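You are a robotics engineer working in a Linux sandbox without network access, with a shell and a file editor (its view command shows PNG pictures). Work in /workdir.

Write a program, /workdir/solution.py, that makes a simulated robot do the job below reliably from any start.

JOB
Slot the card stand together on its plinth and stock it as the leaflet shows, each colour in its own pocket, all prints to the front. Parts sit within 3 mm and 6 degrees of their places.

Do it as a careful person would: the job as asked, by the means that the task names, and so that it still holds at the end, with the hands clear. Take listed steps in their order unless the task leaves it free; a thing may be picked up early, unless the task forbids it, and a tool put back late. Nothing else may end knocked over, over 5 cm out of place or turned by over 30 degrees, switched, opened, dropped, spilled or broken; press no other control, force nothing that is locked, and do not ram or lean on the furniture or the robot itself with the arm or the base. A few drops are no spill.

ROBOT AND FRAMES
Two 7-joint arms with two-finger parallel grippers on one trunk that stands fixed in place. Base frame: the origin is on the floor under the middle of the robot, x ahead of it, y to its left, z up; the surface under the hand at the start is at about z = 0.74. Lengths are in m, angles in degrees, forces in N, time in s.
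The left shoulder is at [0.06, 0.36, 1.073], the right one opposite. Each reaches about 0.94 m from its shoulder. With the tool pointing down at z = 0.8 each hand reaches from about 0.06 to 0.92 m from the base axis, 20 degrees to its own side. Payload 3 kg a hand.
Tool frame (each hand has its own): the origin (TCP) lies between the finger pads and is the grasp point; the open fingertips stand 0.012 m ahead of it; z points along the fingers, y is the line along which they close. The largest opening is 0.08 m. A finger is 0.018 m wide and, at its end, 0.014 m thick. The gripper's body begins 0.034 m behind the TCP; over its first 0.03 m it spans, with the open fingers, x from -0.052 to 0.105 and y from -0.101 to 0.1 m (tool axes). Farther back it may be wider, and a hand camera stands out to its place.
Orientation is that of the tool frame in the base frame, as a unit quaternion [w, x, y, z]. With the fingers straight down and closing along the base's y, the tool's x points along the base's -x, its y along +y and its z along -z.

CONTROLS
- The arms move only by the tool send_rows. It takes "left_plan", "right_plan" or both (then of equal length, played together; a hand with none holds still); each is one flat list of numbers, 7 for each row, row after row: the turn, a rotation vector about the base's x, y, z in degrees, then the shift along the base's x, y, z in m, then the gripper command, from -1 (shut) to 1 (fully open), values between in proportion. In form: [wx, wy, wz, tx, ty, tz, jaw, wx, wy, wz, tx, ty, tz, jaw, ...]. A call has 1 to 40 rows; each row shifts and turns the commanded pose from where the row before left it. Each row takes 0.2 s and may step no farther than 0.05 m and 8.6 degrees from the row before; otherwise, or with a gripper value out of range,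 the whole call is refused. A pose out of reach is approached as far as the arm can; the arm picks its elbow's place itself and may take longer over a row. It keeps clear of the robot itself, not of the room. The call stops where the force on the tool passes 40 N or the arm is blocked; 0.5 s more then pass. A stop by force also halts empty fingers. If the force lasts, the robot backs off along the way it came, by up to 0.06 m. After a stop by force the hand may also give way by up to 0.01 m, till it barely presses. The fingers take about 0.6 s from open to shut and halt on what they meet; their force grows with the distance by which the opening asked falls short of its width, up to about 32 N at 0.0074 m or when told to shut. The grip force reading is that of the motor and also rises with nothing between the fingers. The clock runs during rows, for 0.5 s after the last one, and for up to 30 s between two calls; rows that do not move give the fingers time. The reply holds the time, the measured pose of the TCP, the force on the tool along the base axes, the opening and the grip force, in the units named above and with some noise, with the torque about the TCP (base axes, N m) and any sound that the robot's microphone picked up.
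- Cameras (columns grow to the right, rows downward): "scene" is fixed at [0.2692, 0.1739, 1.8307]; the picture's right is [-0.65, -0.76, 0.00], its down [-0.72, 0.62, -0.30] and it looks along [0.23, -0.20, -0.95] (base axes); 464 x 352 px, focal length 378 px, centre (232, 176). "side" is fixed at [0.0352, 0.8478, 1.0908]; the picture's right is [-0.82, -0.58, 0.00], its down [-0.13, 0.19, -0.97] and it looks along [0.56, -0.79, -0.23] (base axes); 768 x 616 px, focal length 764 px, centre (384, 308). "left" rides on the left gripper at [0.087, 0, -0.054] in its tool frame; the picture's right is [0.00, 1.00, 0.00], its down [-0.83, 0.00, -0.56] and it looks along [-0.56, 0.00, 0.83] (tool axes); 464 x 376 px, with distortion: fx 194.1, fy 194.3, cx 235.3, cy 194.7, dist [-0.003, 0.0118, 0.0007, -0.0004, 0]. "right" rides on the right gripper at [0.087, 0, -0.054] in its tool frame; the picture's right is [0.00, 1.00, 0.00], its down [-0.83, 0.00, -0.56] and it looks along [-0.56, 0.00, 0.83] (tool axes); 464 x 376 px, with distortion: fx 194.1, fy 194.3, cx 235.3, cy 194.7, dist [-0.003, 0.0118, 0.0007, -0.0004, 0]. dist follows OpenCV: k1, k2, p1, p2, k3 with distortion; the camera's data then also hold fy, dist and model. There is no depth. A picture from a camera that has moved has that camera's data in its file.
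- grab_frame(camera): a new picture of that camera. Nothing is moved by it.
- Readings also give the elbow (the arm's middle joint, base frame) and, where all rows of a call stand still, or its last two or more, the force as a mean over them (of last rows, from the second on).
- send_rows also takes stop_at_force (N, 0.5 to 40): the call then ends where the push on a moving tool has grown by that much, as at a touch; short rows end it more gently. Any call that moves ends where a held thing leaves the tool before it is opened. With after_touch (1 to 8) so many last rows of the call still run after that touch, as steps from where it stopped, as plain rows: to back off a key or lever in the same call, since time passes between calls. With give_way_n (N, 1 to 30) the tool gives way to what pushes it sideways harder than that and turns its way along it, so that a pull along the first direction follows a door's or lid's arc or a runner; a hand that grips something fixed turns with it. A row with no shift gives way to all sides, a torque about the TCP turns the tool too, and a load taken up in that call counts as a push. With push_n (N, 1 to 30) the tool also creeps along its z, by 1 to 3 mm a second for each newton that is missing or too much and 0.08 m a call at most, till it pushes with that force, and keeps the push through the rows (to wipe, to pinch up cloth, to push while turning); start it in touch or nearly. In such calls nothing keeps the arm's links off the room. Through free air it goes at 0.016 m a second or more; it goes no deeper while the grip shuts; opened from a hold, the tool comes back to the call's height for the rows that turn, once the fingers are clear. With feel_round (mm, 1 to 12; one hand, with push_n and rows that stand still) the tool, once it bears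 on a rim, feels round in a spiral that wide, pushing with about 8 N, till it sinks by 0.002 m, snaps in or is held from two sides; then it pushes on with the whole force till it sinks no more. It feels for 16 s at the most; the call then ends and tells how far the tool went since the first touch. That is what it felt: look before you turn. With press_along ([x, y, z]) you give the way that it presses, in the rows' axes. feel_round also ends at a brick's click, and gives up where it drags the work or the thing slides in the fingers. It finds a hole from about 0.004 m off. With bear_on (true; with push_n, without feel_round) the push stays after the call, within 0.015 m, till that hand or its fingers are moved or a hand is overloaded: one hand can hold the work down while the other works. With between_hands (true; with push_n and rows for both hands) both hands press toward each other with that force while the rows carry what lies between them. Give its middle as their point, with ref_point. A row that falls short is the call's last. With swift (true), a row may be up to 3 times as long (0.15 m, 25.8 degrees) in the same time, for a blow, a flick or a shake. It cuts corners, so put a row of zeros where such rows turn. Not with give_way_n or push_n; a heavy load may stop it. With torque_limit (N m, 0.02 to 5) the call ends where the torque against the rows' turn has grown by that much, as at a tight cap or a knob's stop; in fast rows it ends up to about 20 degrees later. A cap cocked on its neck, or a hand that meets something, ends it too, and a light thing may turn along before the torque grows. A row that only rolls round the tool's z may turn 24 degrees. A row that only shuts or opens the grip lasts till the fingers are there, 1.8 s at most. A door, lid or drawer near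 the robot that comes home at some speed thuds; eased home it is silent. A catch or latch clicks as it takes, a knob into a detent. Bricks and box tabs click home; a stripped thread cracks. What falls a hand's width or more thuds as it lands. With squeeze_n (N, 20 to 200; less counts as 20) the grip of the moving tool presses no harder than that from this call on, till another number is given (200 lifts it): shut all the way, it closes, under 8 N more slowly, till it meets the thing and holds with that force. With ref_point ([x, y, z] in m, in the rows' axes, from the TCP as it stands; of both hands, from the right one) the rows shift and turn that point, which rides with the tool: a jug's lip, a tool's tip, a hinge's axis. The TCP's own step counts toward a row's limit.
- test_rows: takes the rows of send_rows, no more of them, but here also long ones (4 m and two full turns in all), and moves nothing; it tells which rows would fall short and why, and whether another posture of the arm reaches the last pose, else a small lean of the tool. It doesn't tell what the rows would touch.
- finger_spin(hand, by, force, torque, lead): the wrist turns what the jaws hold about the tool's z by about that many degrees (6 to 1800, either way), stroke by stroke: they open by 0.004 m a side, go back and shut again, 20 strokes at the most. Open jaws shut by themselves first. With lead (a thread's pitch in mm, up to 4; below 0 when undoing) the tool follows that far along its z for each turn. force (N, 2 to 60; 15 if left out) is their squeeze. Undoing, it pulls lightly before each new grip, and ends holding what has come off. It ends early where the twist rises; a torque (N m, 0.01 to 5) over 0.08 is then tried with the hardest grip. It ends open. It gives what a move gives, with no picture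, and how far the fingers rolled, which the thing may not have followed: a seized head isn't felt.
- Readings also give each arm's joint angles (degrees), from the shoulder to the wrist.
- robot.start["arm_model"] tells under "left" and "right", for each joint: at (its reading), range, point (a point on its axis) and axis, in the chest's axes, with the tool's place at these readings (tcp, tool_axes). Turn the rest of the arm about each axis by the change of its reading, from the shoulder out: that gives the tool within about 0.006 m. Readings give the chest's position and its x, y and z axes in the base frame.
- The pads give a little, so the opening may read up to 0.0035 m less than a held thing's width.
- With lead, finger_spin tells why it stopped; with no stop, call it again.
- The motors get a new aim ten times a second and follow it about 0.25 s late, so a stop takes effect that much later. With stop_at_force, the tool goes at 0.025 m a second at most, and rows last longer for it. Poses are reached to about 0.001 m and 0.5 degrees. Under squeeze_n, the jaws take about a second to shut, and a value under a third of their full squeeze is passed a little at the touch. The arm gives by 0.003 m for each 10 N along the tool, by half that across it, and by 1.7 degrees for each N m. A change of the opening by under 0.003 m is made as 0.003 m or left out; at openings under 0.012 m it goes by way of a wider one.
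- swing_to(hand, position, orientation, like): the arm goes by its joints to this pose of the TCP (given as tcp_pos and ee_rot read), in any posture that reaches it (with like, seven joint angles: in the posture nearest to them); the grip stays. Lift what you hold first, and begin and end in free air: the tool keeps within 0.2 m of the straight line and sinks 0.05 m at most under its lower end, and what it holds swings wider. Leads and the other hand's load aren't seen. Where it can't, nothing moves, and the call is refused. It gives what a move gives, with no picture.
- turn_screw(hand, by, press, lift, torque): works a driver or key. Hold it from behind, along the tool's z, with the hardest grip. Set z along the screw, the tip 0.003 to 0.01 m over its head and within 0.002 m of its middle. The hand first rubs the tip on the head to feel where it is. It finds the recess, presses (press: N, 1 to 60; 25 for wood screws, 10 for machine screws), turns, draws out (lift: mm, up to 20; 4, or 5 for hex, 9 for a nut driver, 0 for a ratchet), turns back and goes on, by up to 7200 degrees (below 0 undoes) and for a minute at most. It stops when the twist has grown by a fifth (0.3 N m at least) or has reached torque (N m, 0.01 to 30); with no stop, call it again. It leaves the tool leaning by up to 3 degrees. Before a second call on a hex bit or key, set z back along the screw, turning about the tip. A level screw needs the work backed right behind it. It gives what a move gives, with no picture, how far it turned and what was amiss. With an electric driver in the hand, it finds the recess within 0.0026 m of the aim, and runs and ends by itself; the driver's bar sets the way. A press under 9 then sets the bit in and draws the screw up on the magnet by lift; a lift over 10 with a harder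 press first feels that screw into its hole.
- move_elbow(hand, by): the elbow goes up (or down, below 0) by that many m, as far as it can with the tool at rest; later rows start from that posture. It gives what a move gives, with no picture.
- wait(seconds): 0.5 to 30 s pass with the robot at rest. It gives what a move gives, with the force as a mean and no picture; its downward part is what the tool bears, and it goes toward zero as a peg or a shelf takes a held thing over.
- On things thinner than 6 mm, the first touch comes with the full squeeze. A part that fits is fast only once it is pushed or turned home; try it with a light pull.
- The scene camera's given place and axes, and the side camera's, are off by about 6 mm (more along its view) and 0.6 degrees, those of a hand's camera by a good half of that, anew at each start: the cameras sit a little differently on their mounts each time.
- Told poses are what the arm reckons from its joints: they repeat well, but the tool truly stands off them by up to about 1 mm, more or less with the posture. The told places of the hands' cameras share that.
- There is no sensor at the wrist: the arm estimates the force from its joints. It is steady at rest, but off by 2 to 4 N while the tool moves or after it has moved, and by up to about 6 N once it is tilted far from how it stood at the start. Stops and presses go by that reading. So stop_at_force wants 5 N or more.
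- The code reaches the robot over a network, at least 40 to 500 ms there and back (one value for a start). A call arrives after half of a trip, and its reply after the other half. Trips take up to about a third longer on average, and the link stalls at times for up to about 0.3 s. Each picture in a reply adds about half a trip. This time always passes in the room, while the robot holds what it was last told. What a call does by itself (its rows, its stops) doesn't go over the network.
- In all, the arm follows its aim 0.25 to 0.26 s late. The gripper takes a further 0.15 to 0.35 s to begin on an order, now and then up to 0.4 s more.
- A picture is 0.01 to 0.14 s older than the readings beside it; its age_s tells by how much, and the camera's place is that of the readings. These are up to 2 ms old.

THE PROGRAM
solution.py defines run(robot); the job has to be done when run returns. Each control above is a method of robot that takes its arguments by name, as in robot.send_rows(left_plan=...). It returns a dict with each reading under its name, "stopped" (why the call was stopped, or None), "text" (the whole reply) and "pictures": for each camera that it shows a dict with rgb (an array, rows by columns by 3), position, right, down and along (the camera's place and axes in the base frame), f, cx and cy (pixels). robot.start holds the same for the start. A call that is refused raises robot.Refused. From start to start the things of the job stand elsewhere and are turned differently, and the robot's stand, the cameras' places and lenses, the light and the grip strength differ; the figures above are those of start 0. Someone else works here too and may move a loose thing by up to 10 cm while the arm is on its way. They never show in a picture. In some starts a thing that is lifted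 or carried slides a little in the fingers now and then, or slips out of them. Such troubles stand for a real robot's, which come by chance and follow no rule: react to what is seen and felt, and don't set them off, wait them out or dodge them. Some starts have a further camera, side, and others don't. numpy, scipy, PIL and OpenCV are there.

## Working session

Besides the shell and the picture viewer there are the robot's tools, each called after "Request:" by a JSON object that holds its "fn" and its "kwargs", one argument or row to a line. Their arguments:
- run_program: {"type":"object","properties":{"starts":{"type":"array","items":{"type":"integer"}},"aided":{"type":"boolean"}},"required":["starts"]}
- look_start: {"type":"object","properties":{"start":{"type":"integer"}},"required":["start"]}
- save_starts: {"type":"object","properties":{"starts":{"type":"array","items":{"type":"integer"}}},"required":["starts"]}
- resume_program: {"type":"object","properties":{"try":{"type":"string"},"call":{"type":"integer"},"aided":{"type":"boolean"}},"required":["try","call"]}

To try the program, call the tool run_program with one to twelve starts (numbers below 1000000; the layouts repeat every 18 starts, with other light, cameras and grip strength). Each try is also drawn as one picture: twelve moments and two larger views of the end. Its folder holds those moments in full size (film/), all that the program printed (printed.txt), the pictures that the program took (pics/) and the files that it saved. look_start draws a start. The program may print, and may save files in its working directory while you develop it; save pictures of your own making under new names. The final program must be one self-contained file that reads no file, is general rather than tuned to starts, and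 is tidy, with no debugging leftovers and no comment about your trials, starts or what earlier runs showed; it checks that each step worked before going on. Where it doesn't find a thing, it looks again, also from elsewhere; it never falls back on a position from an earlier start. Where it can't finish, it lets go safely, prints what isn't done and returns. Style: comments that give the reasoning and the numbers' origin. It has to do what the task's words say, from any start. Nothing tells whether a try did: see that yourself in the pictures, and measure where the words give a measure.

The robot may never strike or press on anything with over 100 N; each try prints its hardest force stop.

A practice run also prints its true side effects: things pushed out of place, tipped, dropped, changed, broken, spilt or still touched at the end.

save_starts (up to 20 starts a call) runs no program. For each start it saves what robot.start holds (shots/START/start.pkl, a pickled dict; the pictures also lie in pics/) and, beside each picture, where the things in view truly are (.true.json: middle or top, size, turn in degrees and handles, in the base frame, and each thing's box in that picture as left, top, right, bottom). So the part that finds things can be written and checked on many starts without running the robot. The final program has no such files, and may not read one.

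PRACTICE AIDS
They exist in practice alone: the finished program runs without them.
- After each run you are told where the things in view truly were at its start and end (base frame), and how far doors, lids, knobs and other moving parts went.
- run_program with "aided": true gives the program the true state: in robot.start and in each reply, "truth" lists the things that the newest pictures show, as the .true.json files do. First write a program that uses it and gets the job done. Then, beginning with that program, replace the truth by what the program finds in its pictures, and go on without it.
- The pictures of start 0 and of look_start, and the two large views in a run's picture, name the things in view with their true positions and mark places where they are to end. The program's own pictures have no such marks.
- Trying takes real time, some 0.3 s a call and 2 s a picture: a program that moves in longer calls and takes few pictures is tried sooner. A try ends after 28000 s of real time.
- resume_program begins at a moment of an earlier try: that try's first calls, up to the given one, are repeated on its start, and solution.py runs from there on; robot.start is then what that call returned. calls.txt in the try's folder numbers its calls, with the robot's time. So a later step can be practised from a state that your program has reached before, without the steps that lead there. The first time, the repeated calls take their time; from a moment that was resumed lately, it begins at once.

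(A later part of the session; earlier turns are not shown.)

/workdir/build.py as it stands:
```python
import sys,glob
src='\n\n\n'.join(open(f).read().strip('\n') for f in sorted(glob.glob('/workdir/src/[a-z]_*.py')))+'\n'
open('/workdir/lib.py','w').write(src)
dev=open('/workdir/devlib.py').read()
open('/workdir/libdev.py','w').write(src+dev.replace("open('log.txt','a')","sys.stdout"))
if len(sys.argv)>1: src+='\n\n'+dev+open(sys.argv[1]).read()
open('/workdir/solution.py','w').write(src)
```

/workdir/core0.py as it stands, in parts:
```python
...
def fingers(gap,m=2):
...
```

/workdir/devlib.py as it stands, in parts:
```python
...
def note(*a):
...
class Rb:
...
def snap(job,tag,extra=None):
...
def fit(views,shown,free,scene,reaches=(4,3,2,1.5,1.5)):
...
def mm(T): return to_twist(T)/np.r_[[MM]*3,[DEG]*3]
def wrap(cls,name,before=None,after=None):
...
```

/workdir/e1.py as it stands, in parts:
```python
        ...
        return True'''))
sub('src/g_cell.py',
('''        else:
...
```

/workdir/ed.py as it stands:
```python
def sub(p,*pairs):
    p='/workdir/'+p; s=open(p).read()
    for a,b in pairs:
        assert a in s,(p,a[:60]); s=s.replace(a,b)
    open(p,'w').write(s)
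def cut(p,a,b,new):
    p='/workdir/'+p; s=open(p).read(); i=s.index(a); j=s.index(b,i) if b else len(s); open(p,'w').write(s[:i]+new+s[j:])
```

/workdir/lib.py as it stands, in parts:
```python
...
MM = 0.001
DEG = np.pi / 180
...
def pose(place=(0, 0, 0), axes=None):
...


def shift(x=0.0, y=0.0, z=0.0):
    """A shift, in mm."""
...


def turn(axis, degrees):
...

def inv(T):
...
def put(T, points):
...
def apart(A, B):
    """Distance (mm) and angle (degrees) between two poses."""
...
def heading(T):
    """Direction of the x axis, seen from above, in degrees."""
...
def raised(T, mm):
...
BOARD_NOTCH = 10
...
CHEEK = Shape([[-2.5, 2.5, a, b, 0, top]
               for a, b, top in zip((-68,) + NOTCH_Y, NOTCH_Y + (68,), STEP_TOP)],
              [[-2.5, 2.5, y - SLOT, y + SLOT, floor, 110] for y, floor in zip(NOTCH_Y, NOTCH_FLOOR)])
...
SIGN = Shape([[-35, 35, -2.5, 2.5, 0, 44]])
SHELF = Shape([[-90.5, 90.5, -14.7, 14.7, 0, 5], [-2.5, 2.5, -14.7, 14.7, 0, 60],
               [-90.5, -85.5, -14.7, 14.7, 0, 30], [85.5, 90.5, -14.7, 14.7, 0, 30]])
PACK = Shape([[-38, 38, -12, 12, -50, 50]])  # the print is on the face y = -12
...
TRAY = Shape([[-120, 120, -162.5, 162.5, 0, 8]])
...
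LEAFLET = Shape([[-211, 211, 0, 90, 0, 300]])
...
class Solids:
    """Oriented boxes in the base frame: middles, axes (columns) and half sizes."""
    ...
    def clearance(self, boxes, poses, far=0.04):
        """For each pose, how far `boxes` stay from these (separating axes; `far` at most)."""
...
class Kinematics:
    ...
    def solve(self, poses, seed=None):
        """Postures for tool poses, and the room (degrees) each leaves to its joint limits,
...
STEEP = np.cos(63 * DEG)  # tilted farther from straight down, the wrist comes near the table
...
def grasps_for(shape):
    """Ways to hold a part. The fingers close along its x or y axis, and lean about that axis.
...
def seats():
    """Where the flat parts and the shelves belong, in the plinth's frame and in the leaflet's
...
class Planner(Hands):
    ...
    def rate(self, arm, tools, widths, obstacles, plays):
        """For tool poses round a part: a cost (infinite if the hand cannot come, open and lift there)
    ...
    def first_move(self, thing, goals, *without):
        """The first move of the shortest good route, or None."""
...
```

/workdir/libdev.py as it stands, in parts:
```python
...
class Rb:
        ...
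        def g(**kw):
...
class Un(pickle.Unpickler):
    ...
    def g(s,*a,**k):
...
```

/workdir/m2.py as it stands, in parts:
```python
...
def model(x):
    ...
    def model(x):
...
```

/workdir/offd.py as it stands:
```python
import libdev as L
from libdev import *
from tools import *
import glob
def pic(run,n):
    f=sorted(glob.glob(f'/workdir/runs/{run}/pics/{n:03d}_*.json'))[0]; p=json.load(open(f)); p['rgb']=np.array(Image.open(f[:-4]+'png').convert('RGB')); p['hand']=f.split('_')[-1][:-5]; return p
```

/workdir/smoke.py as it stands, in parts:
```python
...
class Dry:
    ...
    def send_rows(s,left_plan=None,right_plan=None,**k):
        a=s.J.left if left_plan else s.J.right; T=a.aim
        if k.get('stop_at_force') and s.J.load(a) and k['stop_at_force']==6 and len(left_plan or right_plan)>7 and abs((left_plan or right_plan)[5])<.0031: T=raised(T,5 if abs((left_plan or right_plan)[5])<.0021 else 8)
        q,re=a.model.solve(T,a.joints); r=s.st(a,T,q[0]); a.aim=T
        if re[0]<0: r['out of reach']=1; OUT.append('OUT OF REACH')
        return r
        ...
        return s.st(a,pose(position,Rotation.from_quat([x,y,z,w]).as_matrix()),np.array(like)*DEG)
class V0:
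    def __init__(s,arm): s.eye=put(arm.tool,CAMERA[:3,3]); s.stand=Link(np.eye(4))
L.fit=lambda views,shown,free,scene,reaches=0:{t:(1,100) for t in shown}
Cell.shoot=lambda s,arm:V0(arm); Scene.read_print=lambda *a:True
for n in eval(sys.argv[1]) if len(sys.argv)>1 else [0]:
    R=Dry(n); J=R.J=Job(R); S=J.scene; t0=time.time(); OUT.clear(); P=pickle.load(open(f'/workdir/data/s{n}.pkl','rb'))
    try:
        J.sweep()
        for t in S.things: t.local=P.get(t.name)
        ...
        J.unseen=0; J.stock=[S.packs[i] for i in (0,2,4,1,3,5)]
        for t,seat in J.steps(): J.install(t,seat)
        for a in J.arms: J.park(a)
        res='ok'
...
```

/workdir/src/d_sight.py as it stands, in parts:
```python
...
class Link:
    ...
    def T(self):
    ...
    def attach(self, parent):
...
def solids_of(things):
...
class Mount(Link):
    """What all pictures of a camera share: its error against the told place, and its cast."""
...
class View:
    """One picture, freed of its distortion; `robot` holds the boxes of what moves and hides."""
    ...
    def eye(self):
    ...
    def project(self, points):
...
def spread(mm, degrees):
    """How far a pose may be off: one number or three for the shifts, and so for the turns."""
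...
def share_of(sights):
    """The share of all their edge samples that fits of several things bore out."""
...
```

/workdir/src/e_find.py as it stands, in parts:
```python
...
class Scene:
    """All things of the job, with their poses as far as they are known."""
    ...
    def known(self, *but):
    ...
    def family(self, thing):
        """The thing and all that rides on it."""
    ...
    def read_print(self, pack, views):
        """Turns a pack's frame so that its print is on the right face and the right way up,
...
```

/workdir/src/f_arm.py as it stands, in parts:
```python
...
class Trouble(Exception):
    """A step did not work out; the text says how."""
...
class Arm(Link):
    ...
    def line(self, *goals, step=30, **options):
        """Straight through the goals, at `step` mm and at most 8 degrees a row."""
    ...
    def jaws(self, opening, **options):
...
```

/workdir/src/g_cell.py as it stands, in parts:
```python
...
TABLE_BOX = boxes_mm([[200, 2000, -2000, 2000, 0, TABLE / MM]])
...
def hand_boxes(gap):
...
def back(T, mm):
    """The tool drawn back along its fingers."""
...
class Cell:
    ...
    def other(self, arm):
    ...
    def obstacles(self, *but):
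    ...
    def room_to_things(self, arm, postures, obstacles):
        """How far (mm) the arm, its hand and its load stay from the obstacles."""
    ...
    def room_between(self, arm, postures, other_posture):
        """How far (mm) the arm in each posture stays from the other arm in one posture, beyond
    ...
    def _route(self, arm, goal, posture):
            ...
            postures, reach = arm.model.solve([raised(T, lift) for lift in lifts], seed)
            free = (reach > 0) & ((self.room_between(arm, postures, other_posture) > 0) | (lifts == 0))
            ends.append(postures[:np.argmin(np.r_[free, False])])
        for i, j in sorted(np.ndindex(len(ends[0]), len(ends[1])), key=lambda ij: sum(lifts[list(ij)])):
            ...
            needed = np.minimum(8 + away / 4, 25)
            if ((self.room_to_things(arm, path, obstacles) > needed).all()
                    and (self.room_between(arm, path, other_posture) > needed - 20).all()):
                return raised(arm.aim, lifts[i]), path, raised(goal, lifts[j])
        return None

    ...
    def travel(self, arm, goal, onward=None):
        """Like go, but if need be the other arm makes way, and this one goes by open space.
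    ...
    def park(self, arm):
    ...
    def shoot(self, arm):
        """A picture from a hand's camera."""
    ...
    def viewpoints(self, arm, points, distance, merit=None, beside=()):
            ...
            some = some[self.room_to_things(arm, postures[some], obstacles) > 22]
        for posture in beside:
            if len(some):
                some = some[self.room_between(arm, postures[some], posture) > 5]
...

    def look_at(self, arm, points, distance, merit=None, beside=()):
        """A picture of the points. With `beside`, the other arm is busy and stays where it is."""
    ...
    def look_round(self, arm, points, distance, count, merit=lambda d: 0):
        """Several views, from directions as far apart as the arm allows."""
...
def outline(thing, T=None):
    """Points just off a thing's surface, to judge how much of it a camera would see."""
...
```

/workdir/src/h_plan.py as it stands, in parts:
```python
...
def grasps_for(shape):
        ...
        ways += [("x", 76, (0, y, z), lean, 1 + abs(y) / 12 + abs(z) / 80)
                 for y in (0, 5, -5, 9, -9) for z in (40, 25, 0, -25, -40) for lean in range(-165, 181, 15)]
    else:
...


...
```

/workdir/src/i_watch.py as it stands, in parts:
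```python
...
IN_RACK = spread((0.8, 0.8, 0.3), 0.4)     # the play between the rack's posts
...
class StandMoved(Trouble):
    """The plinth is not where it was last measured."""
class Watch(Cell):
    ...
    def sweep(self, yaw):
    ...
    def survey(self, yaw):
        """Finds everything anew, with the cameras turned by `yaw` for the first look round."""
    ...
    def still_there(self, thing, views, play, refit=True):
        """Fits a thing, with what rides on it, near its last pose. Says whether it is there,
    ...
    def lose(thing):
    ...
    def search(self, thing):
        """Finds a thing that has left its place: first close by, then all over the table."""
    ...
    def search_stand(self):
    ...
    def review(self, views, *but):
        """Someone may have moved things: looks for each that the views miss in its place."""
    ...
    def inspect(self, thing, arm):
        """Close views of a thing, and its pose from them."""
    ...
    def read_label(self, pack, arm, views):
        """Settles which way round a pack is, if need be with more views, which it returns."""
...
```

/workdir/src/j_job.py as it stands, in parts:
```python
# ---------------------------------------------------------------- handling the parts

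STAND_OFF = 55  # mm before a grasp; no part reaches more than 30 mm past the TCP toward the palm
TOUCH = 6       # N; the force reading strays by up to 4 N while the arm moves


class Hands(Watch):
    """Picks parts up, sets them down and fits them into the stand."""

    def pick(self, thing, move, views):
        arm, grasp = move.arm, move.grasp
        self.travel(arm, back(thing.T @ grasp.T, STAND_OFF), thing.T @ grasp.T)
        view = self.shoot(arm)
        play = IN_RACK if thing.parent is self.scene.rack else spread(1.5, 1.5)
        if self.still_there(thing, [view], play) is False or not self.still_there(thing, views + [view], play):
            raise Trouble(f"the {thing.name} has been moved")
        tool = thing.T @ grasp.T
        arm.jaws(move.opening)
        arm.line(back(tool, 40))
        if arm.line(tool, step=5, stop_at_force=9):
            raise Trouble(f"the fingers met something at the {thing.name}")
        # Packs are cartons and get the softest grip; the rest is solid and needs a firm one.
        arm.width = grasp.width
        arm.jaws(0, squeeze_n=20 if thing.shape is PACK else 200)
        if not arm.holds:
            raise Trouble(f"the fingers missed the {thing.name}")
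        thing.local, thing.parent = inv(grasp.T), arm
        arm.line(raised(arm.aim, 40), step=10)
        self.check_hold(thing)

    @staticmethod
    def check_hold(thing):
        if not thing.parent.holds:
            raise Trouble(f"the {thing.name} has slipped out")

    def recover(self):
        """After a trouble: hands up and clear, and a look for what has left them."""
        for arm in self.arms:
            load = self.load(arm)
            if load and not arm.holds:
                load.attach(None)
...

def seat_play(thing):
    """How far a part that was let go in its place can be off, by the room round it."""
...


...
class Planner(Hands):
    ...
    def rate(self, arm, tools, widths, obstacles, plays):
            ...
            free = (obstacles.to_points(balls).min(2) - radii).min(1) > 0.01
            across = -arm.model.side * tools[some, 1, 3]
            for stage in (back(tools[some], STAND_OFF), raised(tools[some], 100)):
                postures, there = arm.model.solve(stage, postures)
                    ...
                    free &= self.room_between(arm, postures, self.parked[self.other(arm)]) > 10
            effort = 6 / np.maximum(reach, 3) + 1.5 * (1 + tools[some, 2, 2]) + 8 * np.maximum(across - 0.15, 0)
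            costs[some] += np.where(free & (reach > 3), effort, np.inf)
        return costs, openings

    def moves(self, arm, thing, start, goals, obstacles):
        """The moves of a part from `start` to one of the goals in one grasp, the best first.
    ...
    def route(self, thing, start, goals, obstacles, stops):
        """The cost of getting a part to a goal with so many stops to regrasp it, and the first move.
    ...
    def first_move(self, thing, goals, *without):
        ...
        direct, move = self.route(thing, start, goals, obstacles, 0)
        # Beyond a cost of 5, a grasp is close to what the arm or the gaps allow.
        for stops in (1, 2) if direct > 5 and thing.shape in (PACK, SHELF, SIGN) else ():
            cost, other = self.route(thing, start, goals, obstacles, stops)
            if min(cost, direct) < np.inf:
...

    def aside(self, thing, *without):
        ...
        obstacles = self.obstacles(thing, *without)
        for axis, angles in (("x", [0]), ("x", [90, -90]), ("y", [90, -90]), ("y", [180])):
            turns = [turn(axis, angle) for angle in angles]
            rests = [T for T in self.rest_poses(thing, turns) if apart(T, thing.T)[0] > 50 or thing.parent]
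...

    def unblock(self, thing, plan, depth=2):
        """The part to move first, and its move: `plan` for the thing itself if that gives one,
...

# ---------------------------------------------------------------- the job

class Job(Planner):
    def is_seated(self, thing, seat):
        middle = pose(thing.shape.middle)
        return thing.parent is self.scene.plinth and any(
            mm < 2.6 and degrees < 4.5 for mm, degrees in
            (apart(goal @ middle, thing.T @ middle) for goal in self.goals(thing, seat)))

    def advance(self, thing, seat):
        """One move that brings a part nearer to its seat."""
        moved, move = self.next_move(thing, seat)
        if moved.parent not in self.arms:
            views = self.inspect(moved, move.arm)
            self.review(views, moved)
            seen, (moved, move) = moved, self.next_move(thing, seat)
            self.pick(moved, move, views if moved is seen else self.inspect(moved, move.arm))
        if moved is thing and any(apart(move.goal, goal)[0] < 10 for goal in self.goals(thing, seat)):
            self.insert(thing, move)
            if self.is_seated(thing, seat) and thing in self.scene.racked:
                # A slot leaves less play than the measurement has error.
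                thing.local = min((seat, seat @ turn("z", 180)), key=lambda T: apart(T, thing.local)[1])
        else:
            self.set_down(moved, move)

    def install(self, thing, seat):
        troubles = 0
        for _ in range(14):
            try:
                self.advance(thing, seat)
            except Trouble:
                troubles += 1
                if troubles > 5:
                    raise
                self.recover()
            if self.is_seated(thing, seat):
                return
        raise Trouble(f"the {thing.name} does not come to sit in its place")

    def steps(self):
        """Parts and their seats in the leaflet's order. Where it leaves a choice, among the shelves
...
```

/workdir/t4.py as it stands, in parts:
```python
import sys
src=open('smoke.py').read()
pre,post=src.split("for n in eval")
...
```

```bash
cd /workdir && cat > e2.py <<'E'
from ed import *
cut('src/j_job.py','# ---------------------------------------------------------------- handling the parts','def seat_play(thing):','''# ---------------------------------------------------------------- handling the parts

STAND_OFF = 55  # mm before a grasp; no part reaches more than 30 mm past the TCP toward the palm
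TOUCH = 9       # N; the force reading strays by 4 N, one way or the other as the arm turns back
HOME = 2.5      # mm; a part that hangs on an edge is at least 10 mm too high
# Where a part meets an edge it is tapped down at these offsets (mm, across and along its slot).
# A slot leaves 0.4 mm on either side, and the pictures are good to 1 mm, at worst to 3 mm.
RIM_TAPS = ((0.8, 0), (-0.8, 0), (0, 0), (1.6, 0), (-1.6, 0), (0, 1), (0, -1), (0.8, 1), (-0.8, -1),
            (0.8, -1), (-0.8, 1), (2.4, 0), (-2.4, 0))
NOTCH_TAPS = tuple((0, side * along) for along in (0.9, 1.8, 2.7, 3.6, 0.4, 1.3, 2.2) for side in (1, -1))


class Hands(Watch):
    """Picks parts up, sets them down and fits them into the stand."""

    def __init__(self, robot):
        super().__init__(robot)
        self.setbacks = []  # arms and tool poses that could not be reached

    def approach(self, arm, before, tool):
        try:
            self.travel(arm, before, tool)
        except NoWay:
            self.setbacks.append((arm, tool))
            raise

    def pick(self, thing, move, views):
        arm, grasp = move.arm, move.grasp
        self.approach(arm, back(thing.T @ grasp.T, STAND_OFF), thing.T @ grasp.T)
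        view = self.shoot(arm)
        play = IN_RACK if thing.parent is self.scene.rack else spread(1.5, 1.5)
        if (self.still_there(thing, [view], play, refit=False) is False
                or not self.still_there(thing, views + [view], play)):
            raise Trouble(f"the {thing.name} has been moved")
        tool = thing.T @ grasp.T
        arm.jaws(move.opening)
        self.setbacks.append((arm, tool))  # until the grasp has worked
        arm.line(back(tool, 40))
        if arm.line(tool, step=5, stop_at_force=TOUCH):
            raise Trouble(f"the fingers met something at the {thing.name}")
        # Packs are cartons and get the softest grip; the rest is solid and needs a firm one.
        arm.width = grasp.width
        arm.jaws(0, squeeze_n=20 if thing.shape is PACK else 200)
        if not arm.holds:
            raise Trouble(f"the fingers missed the {thing.name}")
        self.setbacks.pop()
        thing.local, thing.parent = inv(grasp.T), arm
        arm.line(raised(arm.aim, 40), step=10)
        self.check_hold(thing)

    @staticmethod
    def check_hold(thing):
        if not thing.parent.holds:
            raise Trouble(f"the {thing.name} has slipped out")

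    def recover(self):
        """After a trouble: notes what has left the hands, and takes them up and clear."""
        for arm in self.arms:
            load = self.load(arm)
            # The robot may report a slip only now, as a stop of the first move.
            with contextlib.suppress(Trouble):
                if load and not arm.holds:
                    self.lose(load)
                    arm.jaws(min(arm.width + 10, 80))
                    arm.line(raised(arm.aim, 50), step=15)
                elif self.room_to_things(arm, arm.joints, self.obstacles())[0] > 12:
                    continue
                elif load:
                    lifts = [raised(arm.aim, mm) for mm in range(10, 140, 10)]
                    room = self.room_to_things(arm, arm.model.solve(lifts, arm.joints)[0], self.obstacles())
                    arm.line(lifts[np.argmax(room > 12)], step=8)
                else:
                    arm.jaws(max(arm.opening, min(arm.gap + 10, 80)))
                    arm.line(back(arm.aim, STAND_OFF), step=10)

    @staticmethod
    def grip_play(thing):
        """The pads fix a part across the fingers; between them it can slide and turn."""
        axes = abs(inv(thing.local)[:3, :3])
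        play = spread((2.5, 0.4, 2.5), (0.25, 3, 0.25))
        return np.r_[axes @ play[:3], axes @ play[3:]]

    def find_in_hand(self, thing, views):
        """A part can slide in the fingers by more than a fit spans, so several guesses compete."""
        guess, trials = thing.local, []
        for slide in [np.eye(4), turn("y", 7), turn("y", -7)] + [
                shift(x, 0, z) for x, z in ((5, 0), (-5, 0), (0, 5), (0, 10), (0, -4))]:
            thing.local = slide @ guess
            sight = fit(views, [thing], {thing: self.grip_play(thing)}, self.scene.known(), (4, 3, 1.5))
            trials.append((sight[thing][0] + 0.05 * (not trials), thing.local))
            if trials[0][0] > 0.95:
                break
        thing.local = max(trials, key=lambda trial: trial[0])[1]

    def measure(self, thing, arms, play=None):
        """Fits the stand and a part at it to a picture from each hand, the one that holds first."""
        plinth, views = self.scene.plinth, [self.shoot(arm) for arm in arms]
        seated = [part for part in self.scene.family(plinth) if part is not plinth and part is not thing]
        before = {part: part.local for part in seated + [plinth]}
        free = {plinth: spread((1.5, 1.5, 0.3), (0.05, 0.05, 0.7)),
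                thing: self.grip_play(thing) if play is None else play,
                **{view.stand: spread(1, 0.15) for view in views[1:]},
                **{part: spread(0.3, 0.2) for part in seated}}
        sight = fit(views, [plinth, thing] + seated, free, self.scene.known())
        if play is None and sight[thing][0] < 0.85:
            self.find_in_hand(thing, views)
            sight = fit(views, [plinth, thing] + seated, free, self.scene.known(), (2, 1.5, 1.5))
        for part in seated:
            part.local = before[part]
        if share_of([sight[part] for part in before]) < 0.55:
            plinth.local = before[plinth]
            raise StandMoved("the stand is not as it was")
        if sight[thing][0] < 0.5:
            raise Trouble(f"the {thing.name} is not as it should be")
        return views

    def heights(self, thing, goal):
        """How far (mm) above its seat a part clears all of the stand, and the rim of its slot."""
        plinth, lifts = self.scene.plinth, np.arange(0, 130)
        stand = solids_of(self.scene.family(plinth))
        over = stand.clearance(thing.shape.boxes, [plinth.T @ shift(0, 0, lift) @ goal for lift in lifts])
        aside = stand.clearance(thing.shape.boxes, [plinth.T @ shift(2, -4.5, lift) @ goal for lift in lifts])
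        return lifts[np.argmax(over > 6 * MM)], lifts[np.argmax(aside > 0)]

    def post_watcher(self, thing, tools):
        """The holding hand sees the part edge-on; the other one looks across its fingers.
        Returns the arms whose cameras see the part."""
        arm, across = thing.parent, tools[0][:3, 1]
        marks = outline(thing, tools[0] @ thing.local)
        far_out = abs((marks - marks.mean(0)) @ np.cross(across, [0, 0, 1]))
        try:
            self.look_at(self.other(arm), marks[far_out >= np.median(far_out)], 0.18,
                         lambda d: 2 * min(abs(d @ across), 0.65), arm.model.solve(tools, arm.joints)[0])
        except NoWay:
            return [arm]
        return [arm, self.other(arm)]

    @staticmethod
    def lower(arm, tool):
        """Down till the part bears on something, which should be at this pose of the tool.
        The arm gives by 3 mm before the force tells. Says whether it did."""
        if arm.line(raised(tool, -7), step=2, stop_at_force=TOUCH):
            return True
        arm.line(tool)
        return False

    def tap_in(self, thing, taps, depth):
        """Taps a part that has met an edge down at one offset after another, till it sinks."""
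        arm = thing.parent
        stuck, (along, across) = arm.aim, self.scene.plinth.T[:3, :2].T
        if thing.shape is CHEEK:
            along, across = across, along
        for a, b in taps:
            spot = pose((a * across + b * along) * MM) @ stuck
            arm.line(raised(arm.aim, 4), raised(spot, 4), raised(spot, 2))
            self.lower(arm, raised(spot, -depth))
            if arm.tool[2, 3] < stuck[2, 3] - 4 * MM:
                break

    def insert(self, thing, move):
        arm, plinth = move.arm, self.scene.plinth
        goal = inv(plinth.T) @ move.goal
        clear, rim = self.heights(thing, goal)

        def tool(up, rearward=0.0):
            return plinth.T @ shift(0, rearward, up) @ goal @ inv(thing.local)

        def height():
            foot = thing.shape.low * [0, 0, 1]
            return (put(inv(plinth.T @ goal) @ thing.T, foot) - foot)[2] / MM

        self.approach(arm, tool(max(clear + 15, 100)), tool(0))
        self.check_hold(thing)
        if self.still_there(plinth, [self.shoot(arm)], spread((2, 2, 1), (0.1, 0.1, 1)), refit=False) is False:
            raise StandMoved("the stand has been moved")
        arm.line(tool(clear + 15))
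        arms = self.post_watcher(thing, [tool(rim), tool(0), tool(clear + 15), back(tool(0), STAND_OFF)])
        self.measure(thing, arms)
        # Risers and boards behind a part rise higher than those before it, so it first keeps shy of them.
        arm.line(tool(clear, -1.5))
        if arm.line(tool(rim + 3, -1.5), step=4, stop_at_force=TOUCH):
            raise Trouble(f"the {thing.name} met something above its place")
        for _ in range(2):
            self.measure(thing, arms)
            arm.line(tool(rim + 3), tool(rim + 1.5))
            if not self.lower(arm, tool(0)) or height() > HOME:
                self.measure(thing, arms)
            # A board first enters the cheeks' notches, and then its own have to meet the cheeks.
            if height() > (BOARD_NOTCH + 4 if thing in self.scene.boards else HOME):
                self.tap_in(thing, RIM_TAPS, height())
            if thing in self.scene.boards and HOME < height() < BOARD_NOTCH + 4:
                self.tap_in(thing, NOTCH_TAPS, height())
            if height() < HOME:
                break
            arm.line(raised(arm.aim, max(rim + 3 - height(), 3)), step=5)
        else:
            raise Trouble(f"the {thing.name} does not go in")
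        self.let_go(thing, move, plinth)
        self.measure(thing, arms, seat_play(thing))

    def set_down(self, thing, move):
        arm = move.arm

        def tool(up):
            return raised(move.goal, up) @ inv(thing.local)

        self.approach(arm, tool(25), tool(0))
        self.check_hold(thing)
        # A flat part stands only if it is put down within 3 degrees of upright; that takes two views.
        if thing in self.scene.racked:
            arms = self.post_watcher(thing, [tool(25), tool(0), back(tool(0), STAND_OFF)])
            if len(arms) == 2:
                self.find_in_hand(thing, [self.shoot(each) for each in arms])
        else:
            self.find_in_hand(thing, [self.shoot(arm)])
        arm.line(tool(12))
        if not self.lower(arm, tool(0)):
            self.lower(arm, tool(-8))
        self.let_go(thing, move, None)

    def let_go(self, thing, move, base):
        self.check_hold(thing)
        move.arm.jaws(move.release)
        thing.attach(base)
        move.arm.line(back(move.arm.aim, STAND_OFF), step=15)


''')
sub('src/j_job.py',
('''            costs[some] += np.where(free & (reach > 3), effort, np.inf)
''','''            costs[some] += np.where(free & (reach > 3), effort, np.inf)
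        for tool in (tool for which, tool in self.setbacks if which is arm):
            costs += 4 * np.exp(-np.linalg.norm((tools - tool)[:, :3] * [3, 3, 3, 30], axis=(1, 2)))
'''),
('''        # Beyond a cost of 5, a grasp is close to what the arm or the gaps allow.
        for stops in (1, 2) if direct > 5 and thing.shape in (PACK, SHELF, SIGN) else ():
''','''        if thing.shape is PACK and not thing.read and thing.T[2, 2] < 0.9:
            direct = np.inf  # stood up first, it can be read
        # Beyond a cost of 5, a grasp is close to what the arm or the gaps allow. A flat part
        # topples easily, so it is put down only for more cause, and never on its side.
        flat = thing in self.scene.racked
        for stops in ((1,) if flat else (1, 2)) if direct > 5 + 3 * flat else ():
'''),
('''        for axis, angles in (("x", [0]), ("x", [90, -90]), ("y", [90, -90]), ("y", [180])):
''','''        for axis, angles in (("x", [0]), ("x", [90, -90]), ("y", [90, -90]), ("y", [180])):
'''))
cut('src/j_job.py','# ---------------------------------------------------------------- the job',None,'''# ---------------------------------------------------------------- the job

class Job(Planner):
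    def __init__(self, robot):
        super().__init__(robot)
        self.done = []  # parts and their seats

    def is_seated(self, thing, seat):
        """Within the task's 3 mm and 6 degrees, less what the pictures may be off."""
        middle = pose(thing.shape.middle)
        return thing.parent is self.scene.plinth and any(
            mm < 2.6 and degrees < 4.5 for mm, degrees in
            (apart(goal @ middle, thing.T @ middle) for goal in self.goals(thing, seat)))

    def advance(self, thing, seat):
        """One move that brings a part nearer to its seat."""
        for lost in [part for part in self.scene.things if part.local is None]:
            self.search(lost)
        moved, move = self.next_move(thing, seat)
        if moved.parent not in self.arms:
            views = self.inspect(moved, move.arm)
            self.review(views, moved)
            if self.is_seated(thing, seat):
                return
            seen, (moved, move) = moved, self.next_move(thing, seat)
            self.pick(moved, move, views if moved is seen else self.inspect(moved, move.arm))
        if moved is thing and any(apart(move.goal, goal)[0] < 10 for goal in self.goals(thing, seat)):
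            self.insert(thing, move)
            if thing.shape is PACK and not thing.read:
                self.read_label(thing, move.arm, [self.shoot(move.arm)])
            if thing in self.scene.racked and self.is_seated(thing, seat):
                # A slot leaves less play than the measurement has error.
                thing.local = min((seat, seat @ turn("z", 180)), key=lambda T: apart(T, thing.local)[1])
        else:
            self.set_down(moved, move)

    def install(self, thing, seat):
        troubles = 0
        for _ in range(24):
            try:
                self.advance(thing, seat)
                if self.is_seated(thing, seat):
                    return
            except Trouble as trouble:
                troubles += 1
                self.recover()
                if troubles > 9:
                    raise
                if isinstance(trouble, StandMoved):
                    self.search_stand()
        raise Trouble(f"the {thing.name} does not come to sit in its place")

    def steps(self):
        """Parts and their seats in the leaflet's order. Where it leaves a choice, among the shelves
        and between the packs of a row, the one that is easiest to get at comes first."""
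        scene, places = self.scene, seats()
        yield from zip(scene.cheeks + scene.boards, places)
        shelves = list(scene.shelves)
        for seat in places[8:5:-1]:
            shelf, _ = self.easiest([(shelf, seat) for shelf in shelves])
            shelves.remove(shelf)
            yield shelf, seat
        yield scene.sign, places[9]
        for row in (0, 2, 4):
            pair = list(zip(self.stock[row:row + 2], places[10 + row:]))
            first = self.easiest(pair)
            yield from sorted(pair, key=lambda step: step[0] is not first[0])

    def easiest(self, steps):
        def cost(step):
            thing = step[0]
            return self.route(thing, thing.T, self.goals(*step), self.obstacles(thing), 0)[0]

        return min(steps, key=cost)

    def misplaced(self):
        """A last look at the whole stand from the front: the parts that are not in their seats."""
        plinth, views = self.scene.plinth, []
        front = -plinth.T[:3, 1]
        marks = np.concatenate([outline(thing) for thing in self.stock + [self.scene.sign]])
        for arm in self.arms:
            views += self.look_round(arm, marks, 0.24, 1, lambda d: 2 * min(d @ front, 0.6))
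        parts = [thing for thing, _ in self.done]
        free = {plinth: spread((1.5, 1.5, 0.3), (0.05, 0.05, 0.7)), **{thing: spread(0.5, 0.5) for thing in parts},
                **{view.stand: spread(1, 0.15) for view in views}}
        sight = fit(views, [plinth] + parts, free, self.scene.known())
        for pack in self.stock:
            self.scene.read_print(pack, views)
        return [(thing, seat) for thing, seat in self.done
                if not self.is_seated(thing, seat) or (sight[thing][0] < 0.4 and sight[thing][1] > 40)]

    def build(self):
        for yaw in (0, 35, -35):
            try:
                self.survey(yaw)
                break
            except Trouble:
                self.recover()
                if yaw < 0:
                    raise
        for step in self.steps():
            self.install(*step)
            self.done.append(step)
        for step in self.misplaced():
            self.install(*step)

    def stand_clear(self):
        """Puts down what a hand still holds, and takes both hands away."""
        for arm in self.arms:
            for _ in range(3):
                try:
                    load = self.load(arm)
                    if load:
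                        self.set_down(*self.unblock(load, functools.partial(self.aside, load)))
                    self.park(arm)
                    break
                except Trouble:
                    self.recover()


def run(robot):
    job = Job(robot)
    try:
        job.build()
    except Trouble as trouble:
        scene, done = job.scene, [thing for thing, _ in job.done]
        left = [thing.name for thing in scene.racked + scene.shelves + scene.packs if thing not in done]
        print(f"Stopped, since {trouble}. Not in place: {', '.join(left) or 'see above'}.")
    job.stand_clear()
''')
E
python e2.py && cat > x4.py <<'E'
_run=run
def run(robot):
    t0=time.time()
    try: _run(Rb(robot))
    except Exception as e: note(traceback.format_exc()); print('EXC',repr(e)[:100])
    note('END',time.time()-t0)
E
cat >> devlib.py <<'E'
wrap(Watch,'survey',after=lambda s,V,y:snap(s,'survey',V))
wrap(Watch,'look_about',after=lambda s,V,*a:snap(s,'about',V))
wrap(Watch,'read_label',after=lambda s,V,p,*a:note('  LABEL',p.name,p.read,len(V),p.T[2,2].round(1)))
wrap(Hands,'tap_in',before=lambda s,t,taps,d:note('  TAPS',t.name,round(d,1)))
wrap(Hands,'post_watcher',after=lambda s,r,*a:len(r)==2 or note('  NOWATCHER'))
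wrap(Job,'misplaced',after=lambda s,r:(note('MISPLACED',[t.name for t,_ in r]),snap(s,'end')))
wrap(Job,'install'); wrap(Watch,'search_stand',before=lambda s:note('  SEARCH stand'))
E
python - <<'E'
import sys; sys.path.insert(0,'/workdir')
from ed import *
sub('smoke.py',("J.sweep()","J.unseen=270; J.sweep(0)"),
("k['stop_at_force']==6 and len(left_plan or right_plan)>7 and abs((left_plan or right_plan)[5])<.0031: T=raised(T,5 if abs((left_plan or right_plan)[5])<.0021 else 8)",
 "abs((left_plan or right_plan)[5])<.0021: T=raised(T,7); touch=1"),
("        a=s.J.left if left_plan","        touch=0; a=s.J.left if left_plan"),
("        if re[0]<0:","        if touch: r['stopped']='as much as was asked'\n        if re[0]<0:"),
("Scene.read_print=lambda *a:True","Scene.read_print=lambda s,p,V:setattr(p,'read',p.read or p.T[2,1]<.5); Scene.colour_fits=lambda *a:True"),
("        for t,seat in J.steps(): J.install(t,seat)\n        for a in J.arms: J.park(a)","        for st in J.steps(): J.install(*st); J.done.append(st)\n        assert not J.misplaced(); J.stand_clear()"))
E
python build.py x4.py && time python smoke.py "[0]"
```

```text
0 ok 400 calls [] [] 46
real	0m46.092s
user	0m45.550s
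sys	0m0.656s
```

```bash
cd /workdir && (timeout 550 python smoke.py "[2,11]" & timeout 550 python smoke.py "[4,3]"; wait)
```

```text
4 FAIL the cheek 2 met something above its place 104 calls [] ['in insert : the cheek 2 met something above its plac', 'in insert : the cheek 2 met something above its plac', 'in insert : the cheek 2 met something above its plac', 'in insert : the cheek 2 met something above its plac'] 6
2 FAIL there is no way to grasp the red pack 310 calls [] ['in next_move : there is no way to grasp the red pack', 'in next_move : there is no way to grasp the red pack', 'in next_move : there is no way to grasp the red pack', 'in next_move : there is no way to grasp the red pack'] 43
3 FAIL the left camera cannot get a view 293 calls ['yellow'] ['in pick : there is no free way for the right hand', 'in inspect : the left camera cannot get a view', 'in inspect : the left camera cannot get a view', 'in inspect : the left camera cannot get a view'] 86
11 FAIL there is no free way for the right hand 358 calls ['pink', 'blue', 'blue', 'blue', 'blue', 'blue', 'blue', 'blue', 'blue', 'blue'] ['in insert : there is no free way for the right hand', 'in insert : there is no free way for the right hand', 'in set_down : there is no free way for the right han', 'in set_down : there is no free way for the right han'] 87
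```

```bash
cd /workdir && python - <<'E'
from ed import *
cut('smoke.py',"        if k.get('stop_at_force')","        q,re=a.model","")
sub('smoke.py',("class V0:","Hands.lower=staticmethod(lambda arm,tool:arm.line(tool) or True)\nclass V0:"))
E
cat t4.py | head -40; grep -E "pick |TROUBLE|SETDOWN|ADVANCE" v/smoke3.txt | tail -22 | head -9 | cut -c1-150;  grep -E "pick |TROUBLE|SETDOWN|ADVANCE" v/smoke11.txt | grep -A9 -m1 "ADVANCE blue" | cut -c1-150
```

```text
import sys
src=open('smoke.py').read()
pre,post=src.split("for n in eval")
exec(pre)
class Stop(BaseException): pass
tr=Cell.travel
def travel(s,arm,goal,*a):
    try: tr(s,arm,goal,*a)
    except NoWay:
        if sys._getframe(1).f_code.co_name=='look_at': raise
        q,re=arm.model.solve(goal); o=s.other(arm)
        print(arm.name,'goal',goal[:3,3],'q',q[0]/DEG,re,'now',arm.aim[:3,3],arm.joints/DEG,'other',o.aim[:3,3],s.is_parked(o))
        for T,seed in ((arm.aim,arm.joints),(goal,q[0])):
            Q,r=arm.model.solve([raised(T,l) for l in (0,25,55,90,130,180,240)],seed); print('  reach',r,'things',s.room_to_things(arm,Q,s.obstacles()),'betw',s.room_between(arm,Q,o.joints))
        raise Stop
Cell.travel=travel
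for n in eval(sys.argv[1]):
    sys.argv[1]=f'[{n}]'
    try: exec("for n in eval"+post)
    except Stop: pass
  pick pink pack right cost 2.4 w 24 open 42 at [ 0.   0.  49.5] dir [-0.  0. -1.] lean [ 0.01 -0.   -1.  ]
ADVANCE yellow pack
  pick yellow pack right cost 5.9 w 76 open 80 at [ 0. -9. 25.] dir [ 0.    0.71 -0.71] lean [ 0.   -0.71 -0.71]
TROUBLE in pick : there is no free way for the right hand
ADVANCE yellow pack
TROUBLE in inspect : the left camera cannot get a view
ADVANCE yellow pack
TROUBLE in inspect : the left camera cannot get a view
ADVANCE yellow pack
ADVANCE blue pack
  pick blue pack right cost 5.5 w 76 open 80 at [ 0. -9. 25.] dir [ 0.    0.71 -0.71] lean [-0.21 -0.67 -0.72]
  SETDOWN blue pack [ 0.49 -0.3   0.8 ] [0. 0. 1.]
ADVANCE blue pack
  pick blue pack right cost 2.0 w 24 open 42 at [ 0.  0. 44.] dir [ 0.26  0.   -0.97] lean [ 0.22  0.13 -0.97]
TROUBLE in insert : there is no free way for the right hand
ADVANCE blue pack
TROUBLE in insert : there is no free way for the right hand
ADVANCE blue pack
  SETDOWN blue pack [ 0.62 -0.28  0.8 ] [0. 0. 1.]
```

```bash
cd /workdir && (timeout 550 python t4.py "[11]" & timeout 550 python t4.py "[3]"; wait)
```

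```text
right goal [0.32 0.12 0.8 ] q [ 67.97  47.95  -0.52  87.8  -15.47  87.02 -15.81] [51.05] now [0.22 0.14 0.8 ] [ 84.55  36.37  -1.65 110.94 -39.08  66.79 -30.02] other [0.29 0.69 1.1 ] True
  reach [62.63 62.15 61.4  61.02 61.22 62.43 65.29] things [40. 40. 40. 40. 40. 40. 40.] betw [-11.81 -27.64 -42.99 -54.04 -55.32 -54.79 -78.31]
  reach [51.05 53.75 56.78 58.97 58.19 56.08 51.73] things [23.2 40.  40.  40.  40.  40.  40. ] betw [40. 40. 40. 40. 40. 40. 40.]
right goal [0.52 0.12 1.01] q [ 49.    31.39  -0.2   81.08  -9.29  79.47 -36.94] [51.08] now [ 0.48 -0.3   0.88] [ -90.7     5.65   96.82  159.41    4.45    7.6  -209.  ] other [0.23 0.72 1.1 ] True
  reach [ 0.    9.3  15.51 17.01 19.42 22.5  19.55] things [40. 40. 40. 40. 40. 40. 40.] betw [30. 30. 30. 30. 30. 30. 30.]
  reach [51.08 48.75 45.36 40.44 33.11 19.   -1.  ] things [12.01 25.   40.   40.   40.   40.   40.  ] betw [30. 30. 30. 30. 30. 30. 30.]
```

```bash
cd /workdir && python - <<'E'
from ed import *
sub('src/g_cell.py',
('''            free = (reach > 0) & ((self.room_between(arm, postures, other_posture) > 0) | (lifts == 0))
''','''            free = (reach > 0) & (self.room_between(arm, postures, other_posture) > 0) | (lifts == 0)
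'''),
('''            if ((self.room_to_things(arm, path, obstacles) > needed).all()
                    and (self.room_between(arm, path, other_posture) > needed - 20).all()):
''','''            to_other = self.room_between(arm, path, other_posture)
            if ((self.room_to_things(arm, path, obstacles) > needed).all()
                    and (to_other > np.minimum(needed - 20, to_other[0] - 3 + away / 4)).all()):
'''),
('''        for posture in beside:
            if len(some):''','''        for posture in [*beside, self.parked[self.other(arm)]]:
            if len(some):'''))
sub('src/j_job.py',
('''            across = -arm.model.side * tools[some, 1, 3]
''','''            # Rows go well only near the usual posture: on the arm's own side, the elbow up.
            across = -arm.model.side * tools[some, 1, 3]
            odd = 8 * np.maximum(across - 0.15, 0) + np.maximum(abs(postures[:, 2]) / DEG - 25, 0) / 15
'''),
('''+ 8 * np.maximum(across - 0.15, 0)
            costs''','''+ odd
            costs'''))
E
python build.py x4.py; (timeout 550 python smoke.py "[11,4]" & timeout 550 python smoke.py "[3]"; python - <<'E'
from offd import *
import pickle
P=pickle.load(open('data/s2.pkl','rb'))
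for k,T in P.items():
    if 'pack' in k or k in('leaflet','tray','plinth'): print(k,T[:3,3]*1e3,T[2,:3],round(heading(T)))
log,_,_=pickle.load(open('data/c2.pkl','rb')); ims=[]
for h,p,r in log[:16]:
    v=View(p,Mount(),None); c=v.project(P['red pack'][:3,3]).astype(int)
    if 40<c[0]<420 and 40<c[1]<300: ims.append(cv2.resize(np.pad(v.rgb.clip(0,255).astype(np.uint8),((80,80),(80,80),(0,0)))[c[1]:c[1]+160,c[0]:c[0]+160],None,fx=2,fy=2,interpolation=cv2.INTER_CUBIC))
cv2.imwrite('v/a.png',np.hstack(ims[:3])[...,::-1])
E
wait)
```

```text
3 ok 429 calls ['yellow', 'yellow'] [] 53
plinth [617.35 -40.07 755.01] [-0. -0.  1.] -95
leaflet [856.7  -19.87 744.  ] [-0.   -0.5   0.87] -88
tray [ 590.45 -310.01  740.  ] [0. 0. 1.] -90
pink pack [ 796.94 -440.1   787.47] [-0.01 -0.    1.  ] -54
red pack [ 813.64 -218.52  766.9 ] [-0.46  0.89  0.01] -130
yellow pack [ 804.34 -345.64  788.69] [0. 0. 1.] 29
green pack [ 677.82 -253.51  797.11] [-0.  0.  1.] -90
blue pack [ 622.5  -365.41  796.38] [-0.    0.01  1.  ] -90
purple pack [ 622.4  -254.03  797.23] [0.01 0.01 1.  ] -89
11 ok 418 calls ['pink', 'blue'] [] 56
4 ok 485 calls ['blue', 'pink', 'yellow', 'yellow', 'red', 'purple'] ['EACH'] 107
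```

View /workdir/v/a.png

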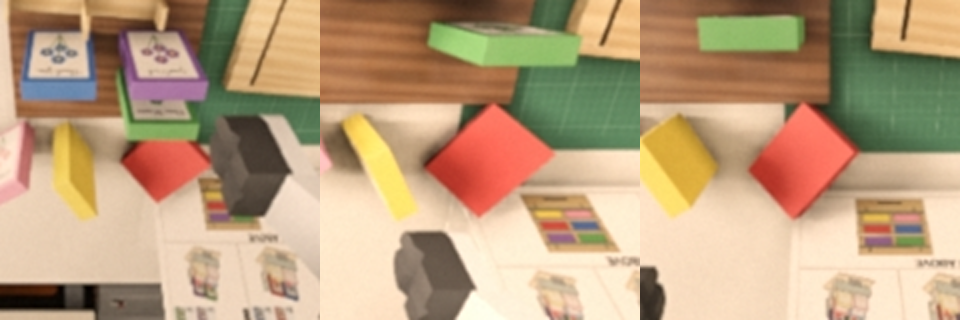

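```bash
cd /workdir && cat > t11.py <<'E'
import sys
src=open('smoke.py').read(); pre,post=src.split("for n in eval"); exec(pre)
n=2; R=Dry(n); J=R.J=Job(R); S=J.scene; P=pickle.load(open(f'/workdir/data/s{n}.pkl','rb'))
for t in S.things: t.local=P.get(t.name)
t=S.packs[1]
for o in S.packs+S.shelves:
    if o is not t: o.local=None
G=grasps_for(PACK); tools=np.array([t.T@g.T for g in G]); ok=np.nonzero(-tools[:,2,2]>STEEP)[0]
rows=[]
for i in ok:
    op=min(G[i].width+6,80); r=[min(Solids([b]).clearance(hand_boxes(op),[tools[i],back(tools[i],18),back(tools[i],45),raised(tools[i],30)]))/MM for b in [(TABLE_BOX,np.eye(4)),(LEAFLET.boxes,S.leaflet.T),(TRAY.boxes,S.tray.T)]]
    rows.append((min(r),G[i].width,G[i].T[:3,3]*1e3,G[i].T[:3,2],np.array(r),J.right.model.solve(tools[i])[1],i))
rows.sort(key=lambda r:-r[0])
for r in rows[:10]: print(*r)
ob=J.obstacles(t); W=np.array([g.width for g in G])
c,o=J.rate(J.right,tools,W,ob,(18,10,6)); print(np.sort(c)[:8], [rows_i for rows_i in np.argsort(c)[:8]])
print(J.first_move(t,J.goals(t,seats()[13])), J.aside(t))
E
python t11.py 2>&1 | cut -c1-200 | head -24
```

```text
-0.5517939654742232 76 [ 0.  9. 25.] [ 0. -1. -0.] [-0.55 40.    2.39] [45.9] 873
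-0.5517939654742232 76 [ 0.  9. 25.] [-0. -1. -0.] [-0.55 40.    2.39] [45.89] 874
-0.7555305739188611 76 [0. 9. 0.] [ 0. -1. -0.] [-0.76 27.71 10.33] [43.41] 898
-0.7555305739188611 76 [0. 9. 0.] [-0. -1. -0.] [-0.76 31.37 10.33] [43.4] 899
-0.959267182363388 76 [  0.   9. -25.] [ 0. -1. -0.] [-0.96 11.39 10.33] [40.55] 918
-0.959267182363388 76 [  0.   9. -25.] [-0. -1. -0.] [-0.96 15.05 10.33] [40.53] 919
-1.0815091474301042 76 [  0.   9. -40.] [ 0. -1. -0.] [-1.08  1.6  10.33] [38.6] 943
-1.0815091474301042 76 [  0.   9. -40.] [-0. -1. -0.] [-1.08  5.26 10.33] [38.58] 944
-2.1365159716242865 76 [ 0.  9. 25.] [ 0.   -0.97 -0.26] [-2.14 40.    2.43] [33.35] 875
-2.1365159716242865 76 [ 0.  9. 25.] [-0.   -0.97 -0.26] [-2.14 40.   -0.08] [33.36] 876
[inf inf inf inf inf inf inf inf] [np.int64(0), np.int64(1), np.int64(2), np.int64(3), np.int64(4), np.int64(5), np.int64(6), np.int64(7)]
None None
```

```bash
cd /workdir && python - <<'E'
from ed import *
sub('src/h_plan.py',("for y in (0, 5, -5, 9, -9) for z in (40, 25, 0, -25, -40) for lean in range(-165, 181, 15)]",
"for y in (0, 5, -5, 9, -9, 13, -13, 16, -16) for z in (40, 25, 0, -25, -40)\n                 for lean in range(-165, 181, 15)]"))
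E
python build.py x4.py; (timeout 550 python smoke.py "[2]" & grep -B12 -A3 "OUT OF" v/smoke4.txt | cut -c1-170; grep -E "SETDOWN|pick .*pack" v/smoke4.txt | cut -c1-130; wait);  grep -E "SETDOWN|pick .*red" v/smoke2.txt | cut -c1-130
```

```text
   REL board 2 [-0.02 -0.04 -0.   -0.   -0.    0.  ] eye [128.97 123.04 239.33]
ADVANCE board 3
  inspect board 3 left
  pick board 3 left cost 1.1 w 5 open 15 at [ 0.  0. 77.] dir [ 0.  0. -1.] lean [-0.  0. -1.]
  heights (np.int64(60), np.int64(24))
   REL board 3 [-0.03  0.02 75.   -0.   -0.    0.  ] eye [147.06 100.84 248.77]
   REL board 3 [-0.04 -1.46 27.   -0.   -0.    0.  ] eye [147.06 100.84 248.77]
   REL board 3 [-0.02 -0.04 -0.   -0.   -0.    0.  ] eye [147.06 100.84 248.77]
ADVANCE board 4
  inspect board 4 left
  pick board 4 left cost 0.8 w 5 open 23 at [ 0.   0.  88.1] dir [ 0.  0. -1.] lean [-0.  0. -1.]
  heights (np.int64(42), np.int64(24))
OUT OF REACH
   REL board 4 [-0.05  0.03 57.   -0.   -0.    0.  ] eye [   1.56 -168.54  358.94]
   REL board 4 [-0.04 -1.46 27.   -0.   -0.    0.  ] eye [   1.56 -168.54  358.94]
   REL board 4 [-0.02 -0.04 -0.   -0.   -0.    0.  ] eye [   1.56 -168.54  358.94]
  pick blue pack right cost 1.6 w 24 open 42 at [ 0.  0. 37.] dir [-0.26  0.   -0.97] lean [ 0.01  0.25 -0.97]
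  SETDOWN blue pack [ 0.43 -0.24  0.8 ] [0. 0. 1.]
  pick pink pack right cost 7.1 w 76 open 80 at [ 0. -9. 40.] dir [ 0.    0.87 -0.5 ] lean [ 0.35 -0.35 -0.87]
  SETDOWN pink pack [ 0.49 -0.34  0.8 ] [0. 0. 1.]
  pick pink pack right cost 3.9 w 76 open 80 at [ 0.  0. 40.] dir [ 0.  0. -1.] lean [-0.  0. -1.]
  pick yellow pack right cost 5.8 w 76 open 80 at [  0.   9. -25.] dir [ 0.   -0.97 -0.26] lean [-0.25  0.09 -0.96]
  SETDOWN yellow pack [ 0.49 -0.34  0.76] [0. 1. 0.]
  pick yellow pack right cost 5.4 w 76 open 80 at [ 0.  9. 25.] dir [-0.   -0.71 -0.71] lean [-0.61  0.36 -0.71]
  SETDOWN yellow pack [ 0.49 -0.34  0.8 ] [0. 0. 1.]
  pick yellow pack right cost 2.5 w 24 open 42 at [ 0.   0.  49.5] dir [-0.  0. -1.] lean [ 0.  0. -1.]
  pick blue pack right cost 1.7 w 24 open 42 at [ 0.  0. 44.] dir [-0.  0. -1.] lean [-0. -0. -1.]
  pick red pack right cost 5.8 w 76 open 80 at [ 0.  9. 25.] dir [-0.   -0.87 -0.5 ] lean [ 0.46 -0.17 -0.87]
  SETDOWN red pack [ 0.58 -0.37  0.8 ] [0. 0. 1.]
  pick red pack right cost 1.5 w 24 open 42 at [ 0.  0. 44.] dir [-0.  0. -1.] lean [ 0.  0. -1.]
  pick green pack right cost 1.6 w 24 open 42 at [ 0.  0. 44.] dir [ 0.26  0.   -0.97] lean [-0.06  0.25 -0.97]
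  pick purple pack right cost 5.5 w 76 open 80 at [ 0. -9. 25.] dir [ 0.    0.71 -0.71] lean [-0.14  0.7  -0.7 ]
  SETDOWN purple pack [ 0.53 -0.3   0.8 ] [0. 0. 1.]
  pick purple pack right cost 1.9 w 24 open 42 at [ 0.  0. 44.] dir [ 0.26  0.   -0.97] lean [ 0.13  0.22 -0.97]
2 ok 425 calls ['red', 'red'] [] 87
  pick red pack right cost 5.5 w 76 open 80 at [ 0. 16.  0.] dir [ 0.   -0.97  0.26] lean [ 0.08  0.51 -0.85]
  SETDOWN red pack [ 0.49 -0.37  0.76] [0. 1. 0.]
  pick red pack right cost 5.5 w 76 open 80 at [ 0.  9. 25.] dir [-0.   -0.71 -0.71] lean [ 0.01 -0.71 -0.71]
  SETDOWN red pack [ 0.58 -0.39  0.8 ] [0. 0. 1.]
  pick red pack right cost 1.5 w 24 open 42 at [ 0.  0. 44.] dir [-0.  0. -1.] lean [ 0.  0. -1.]
```

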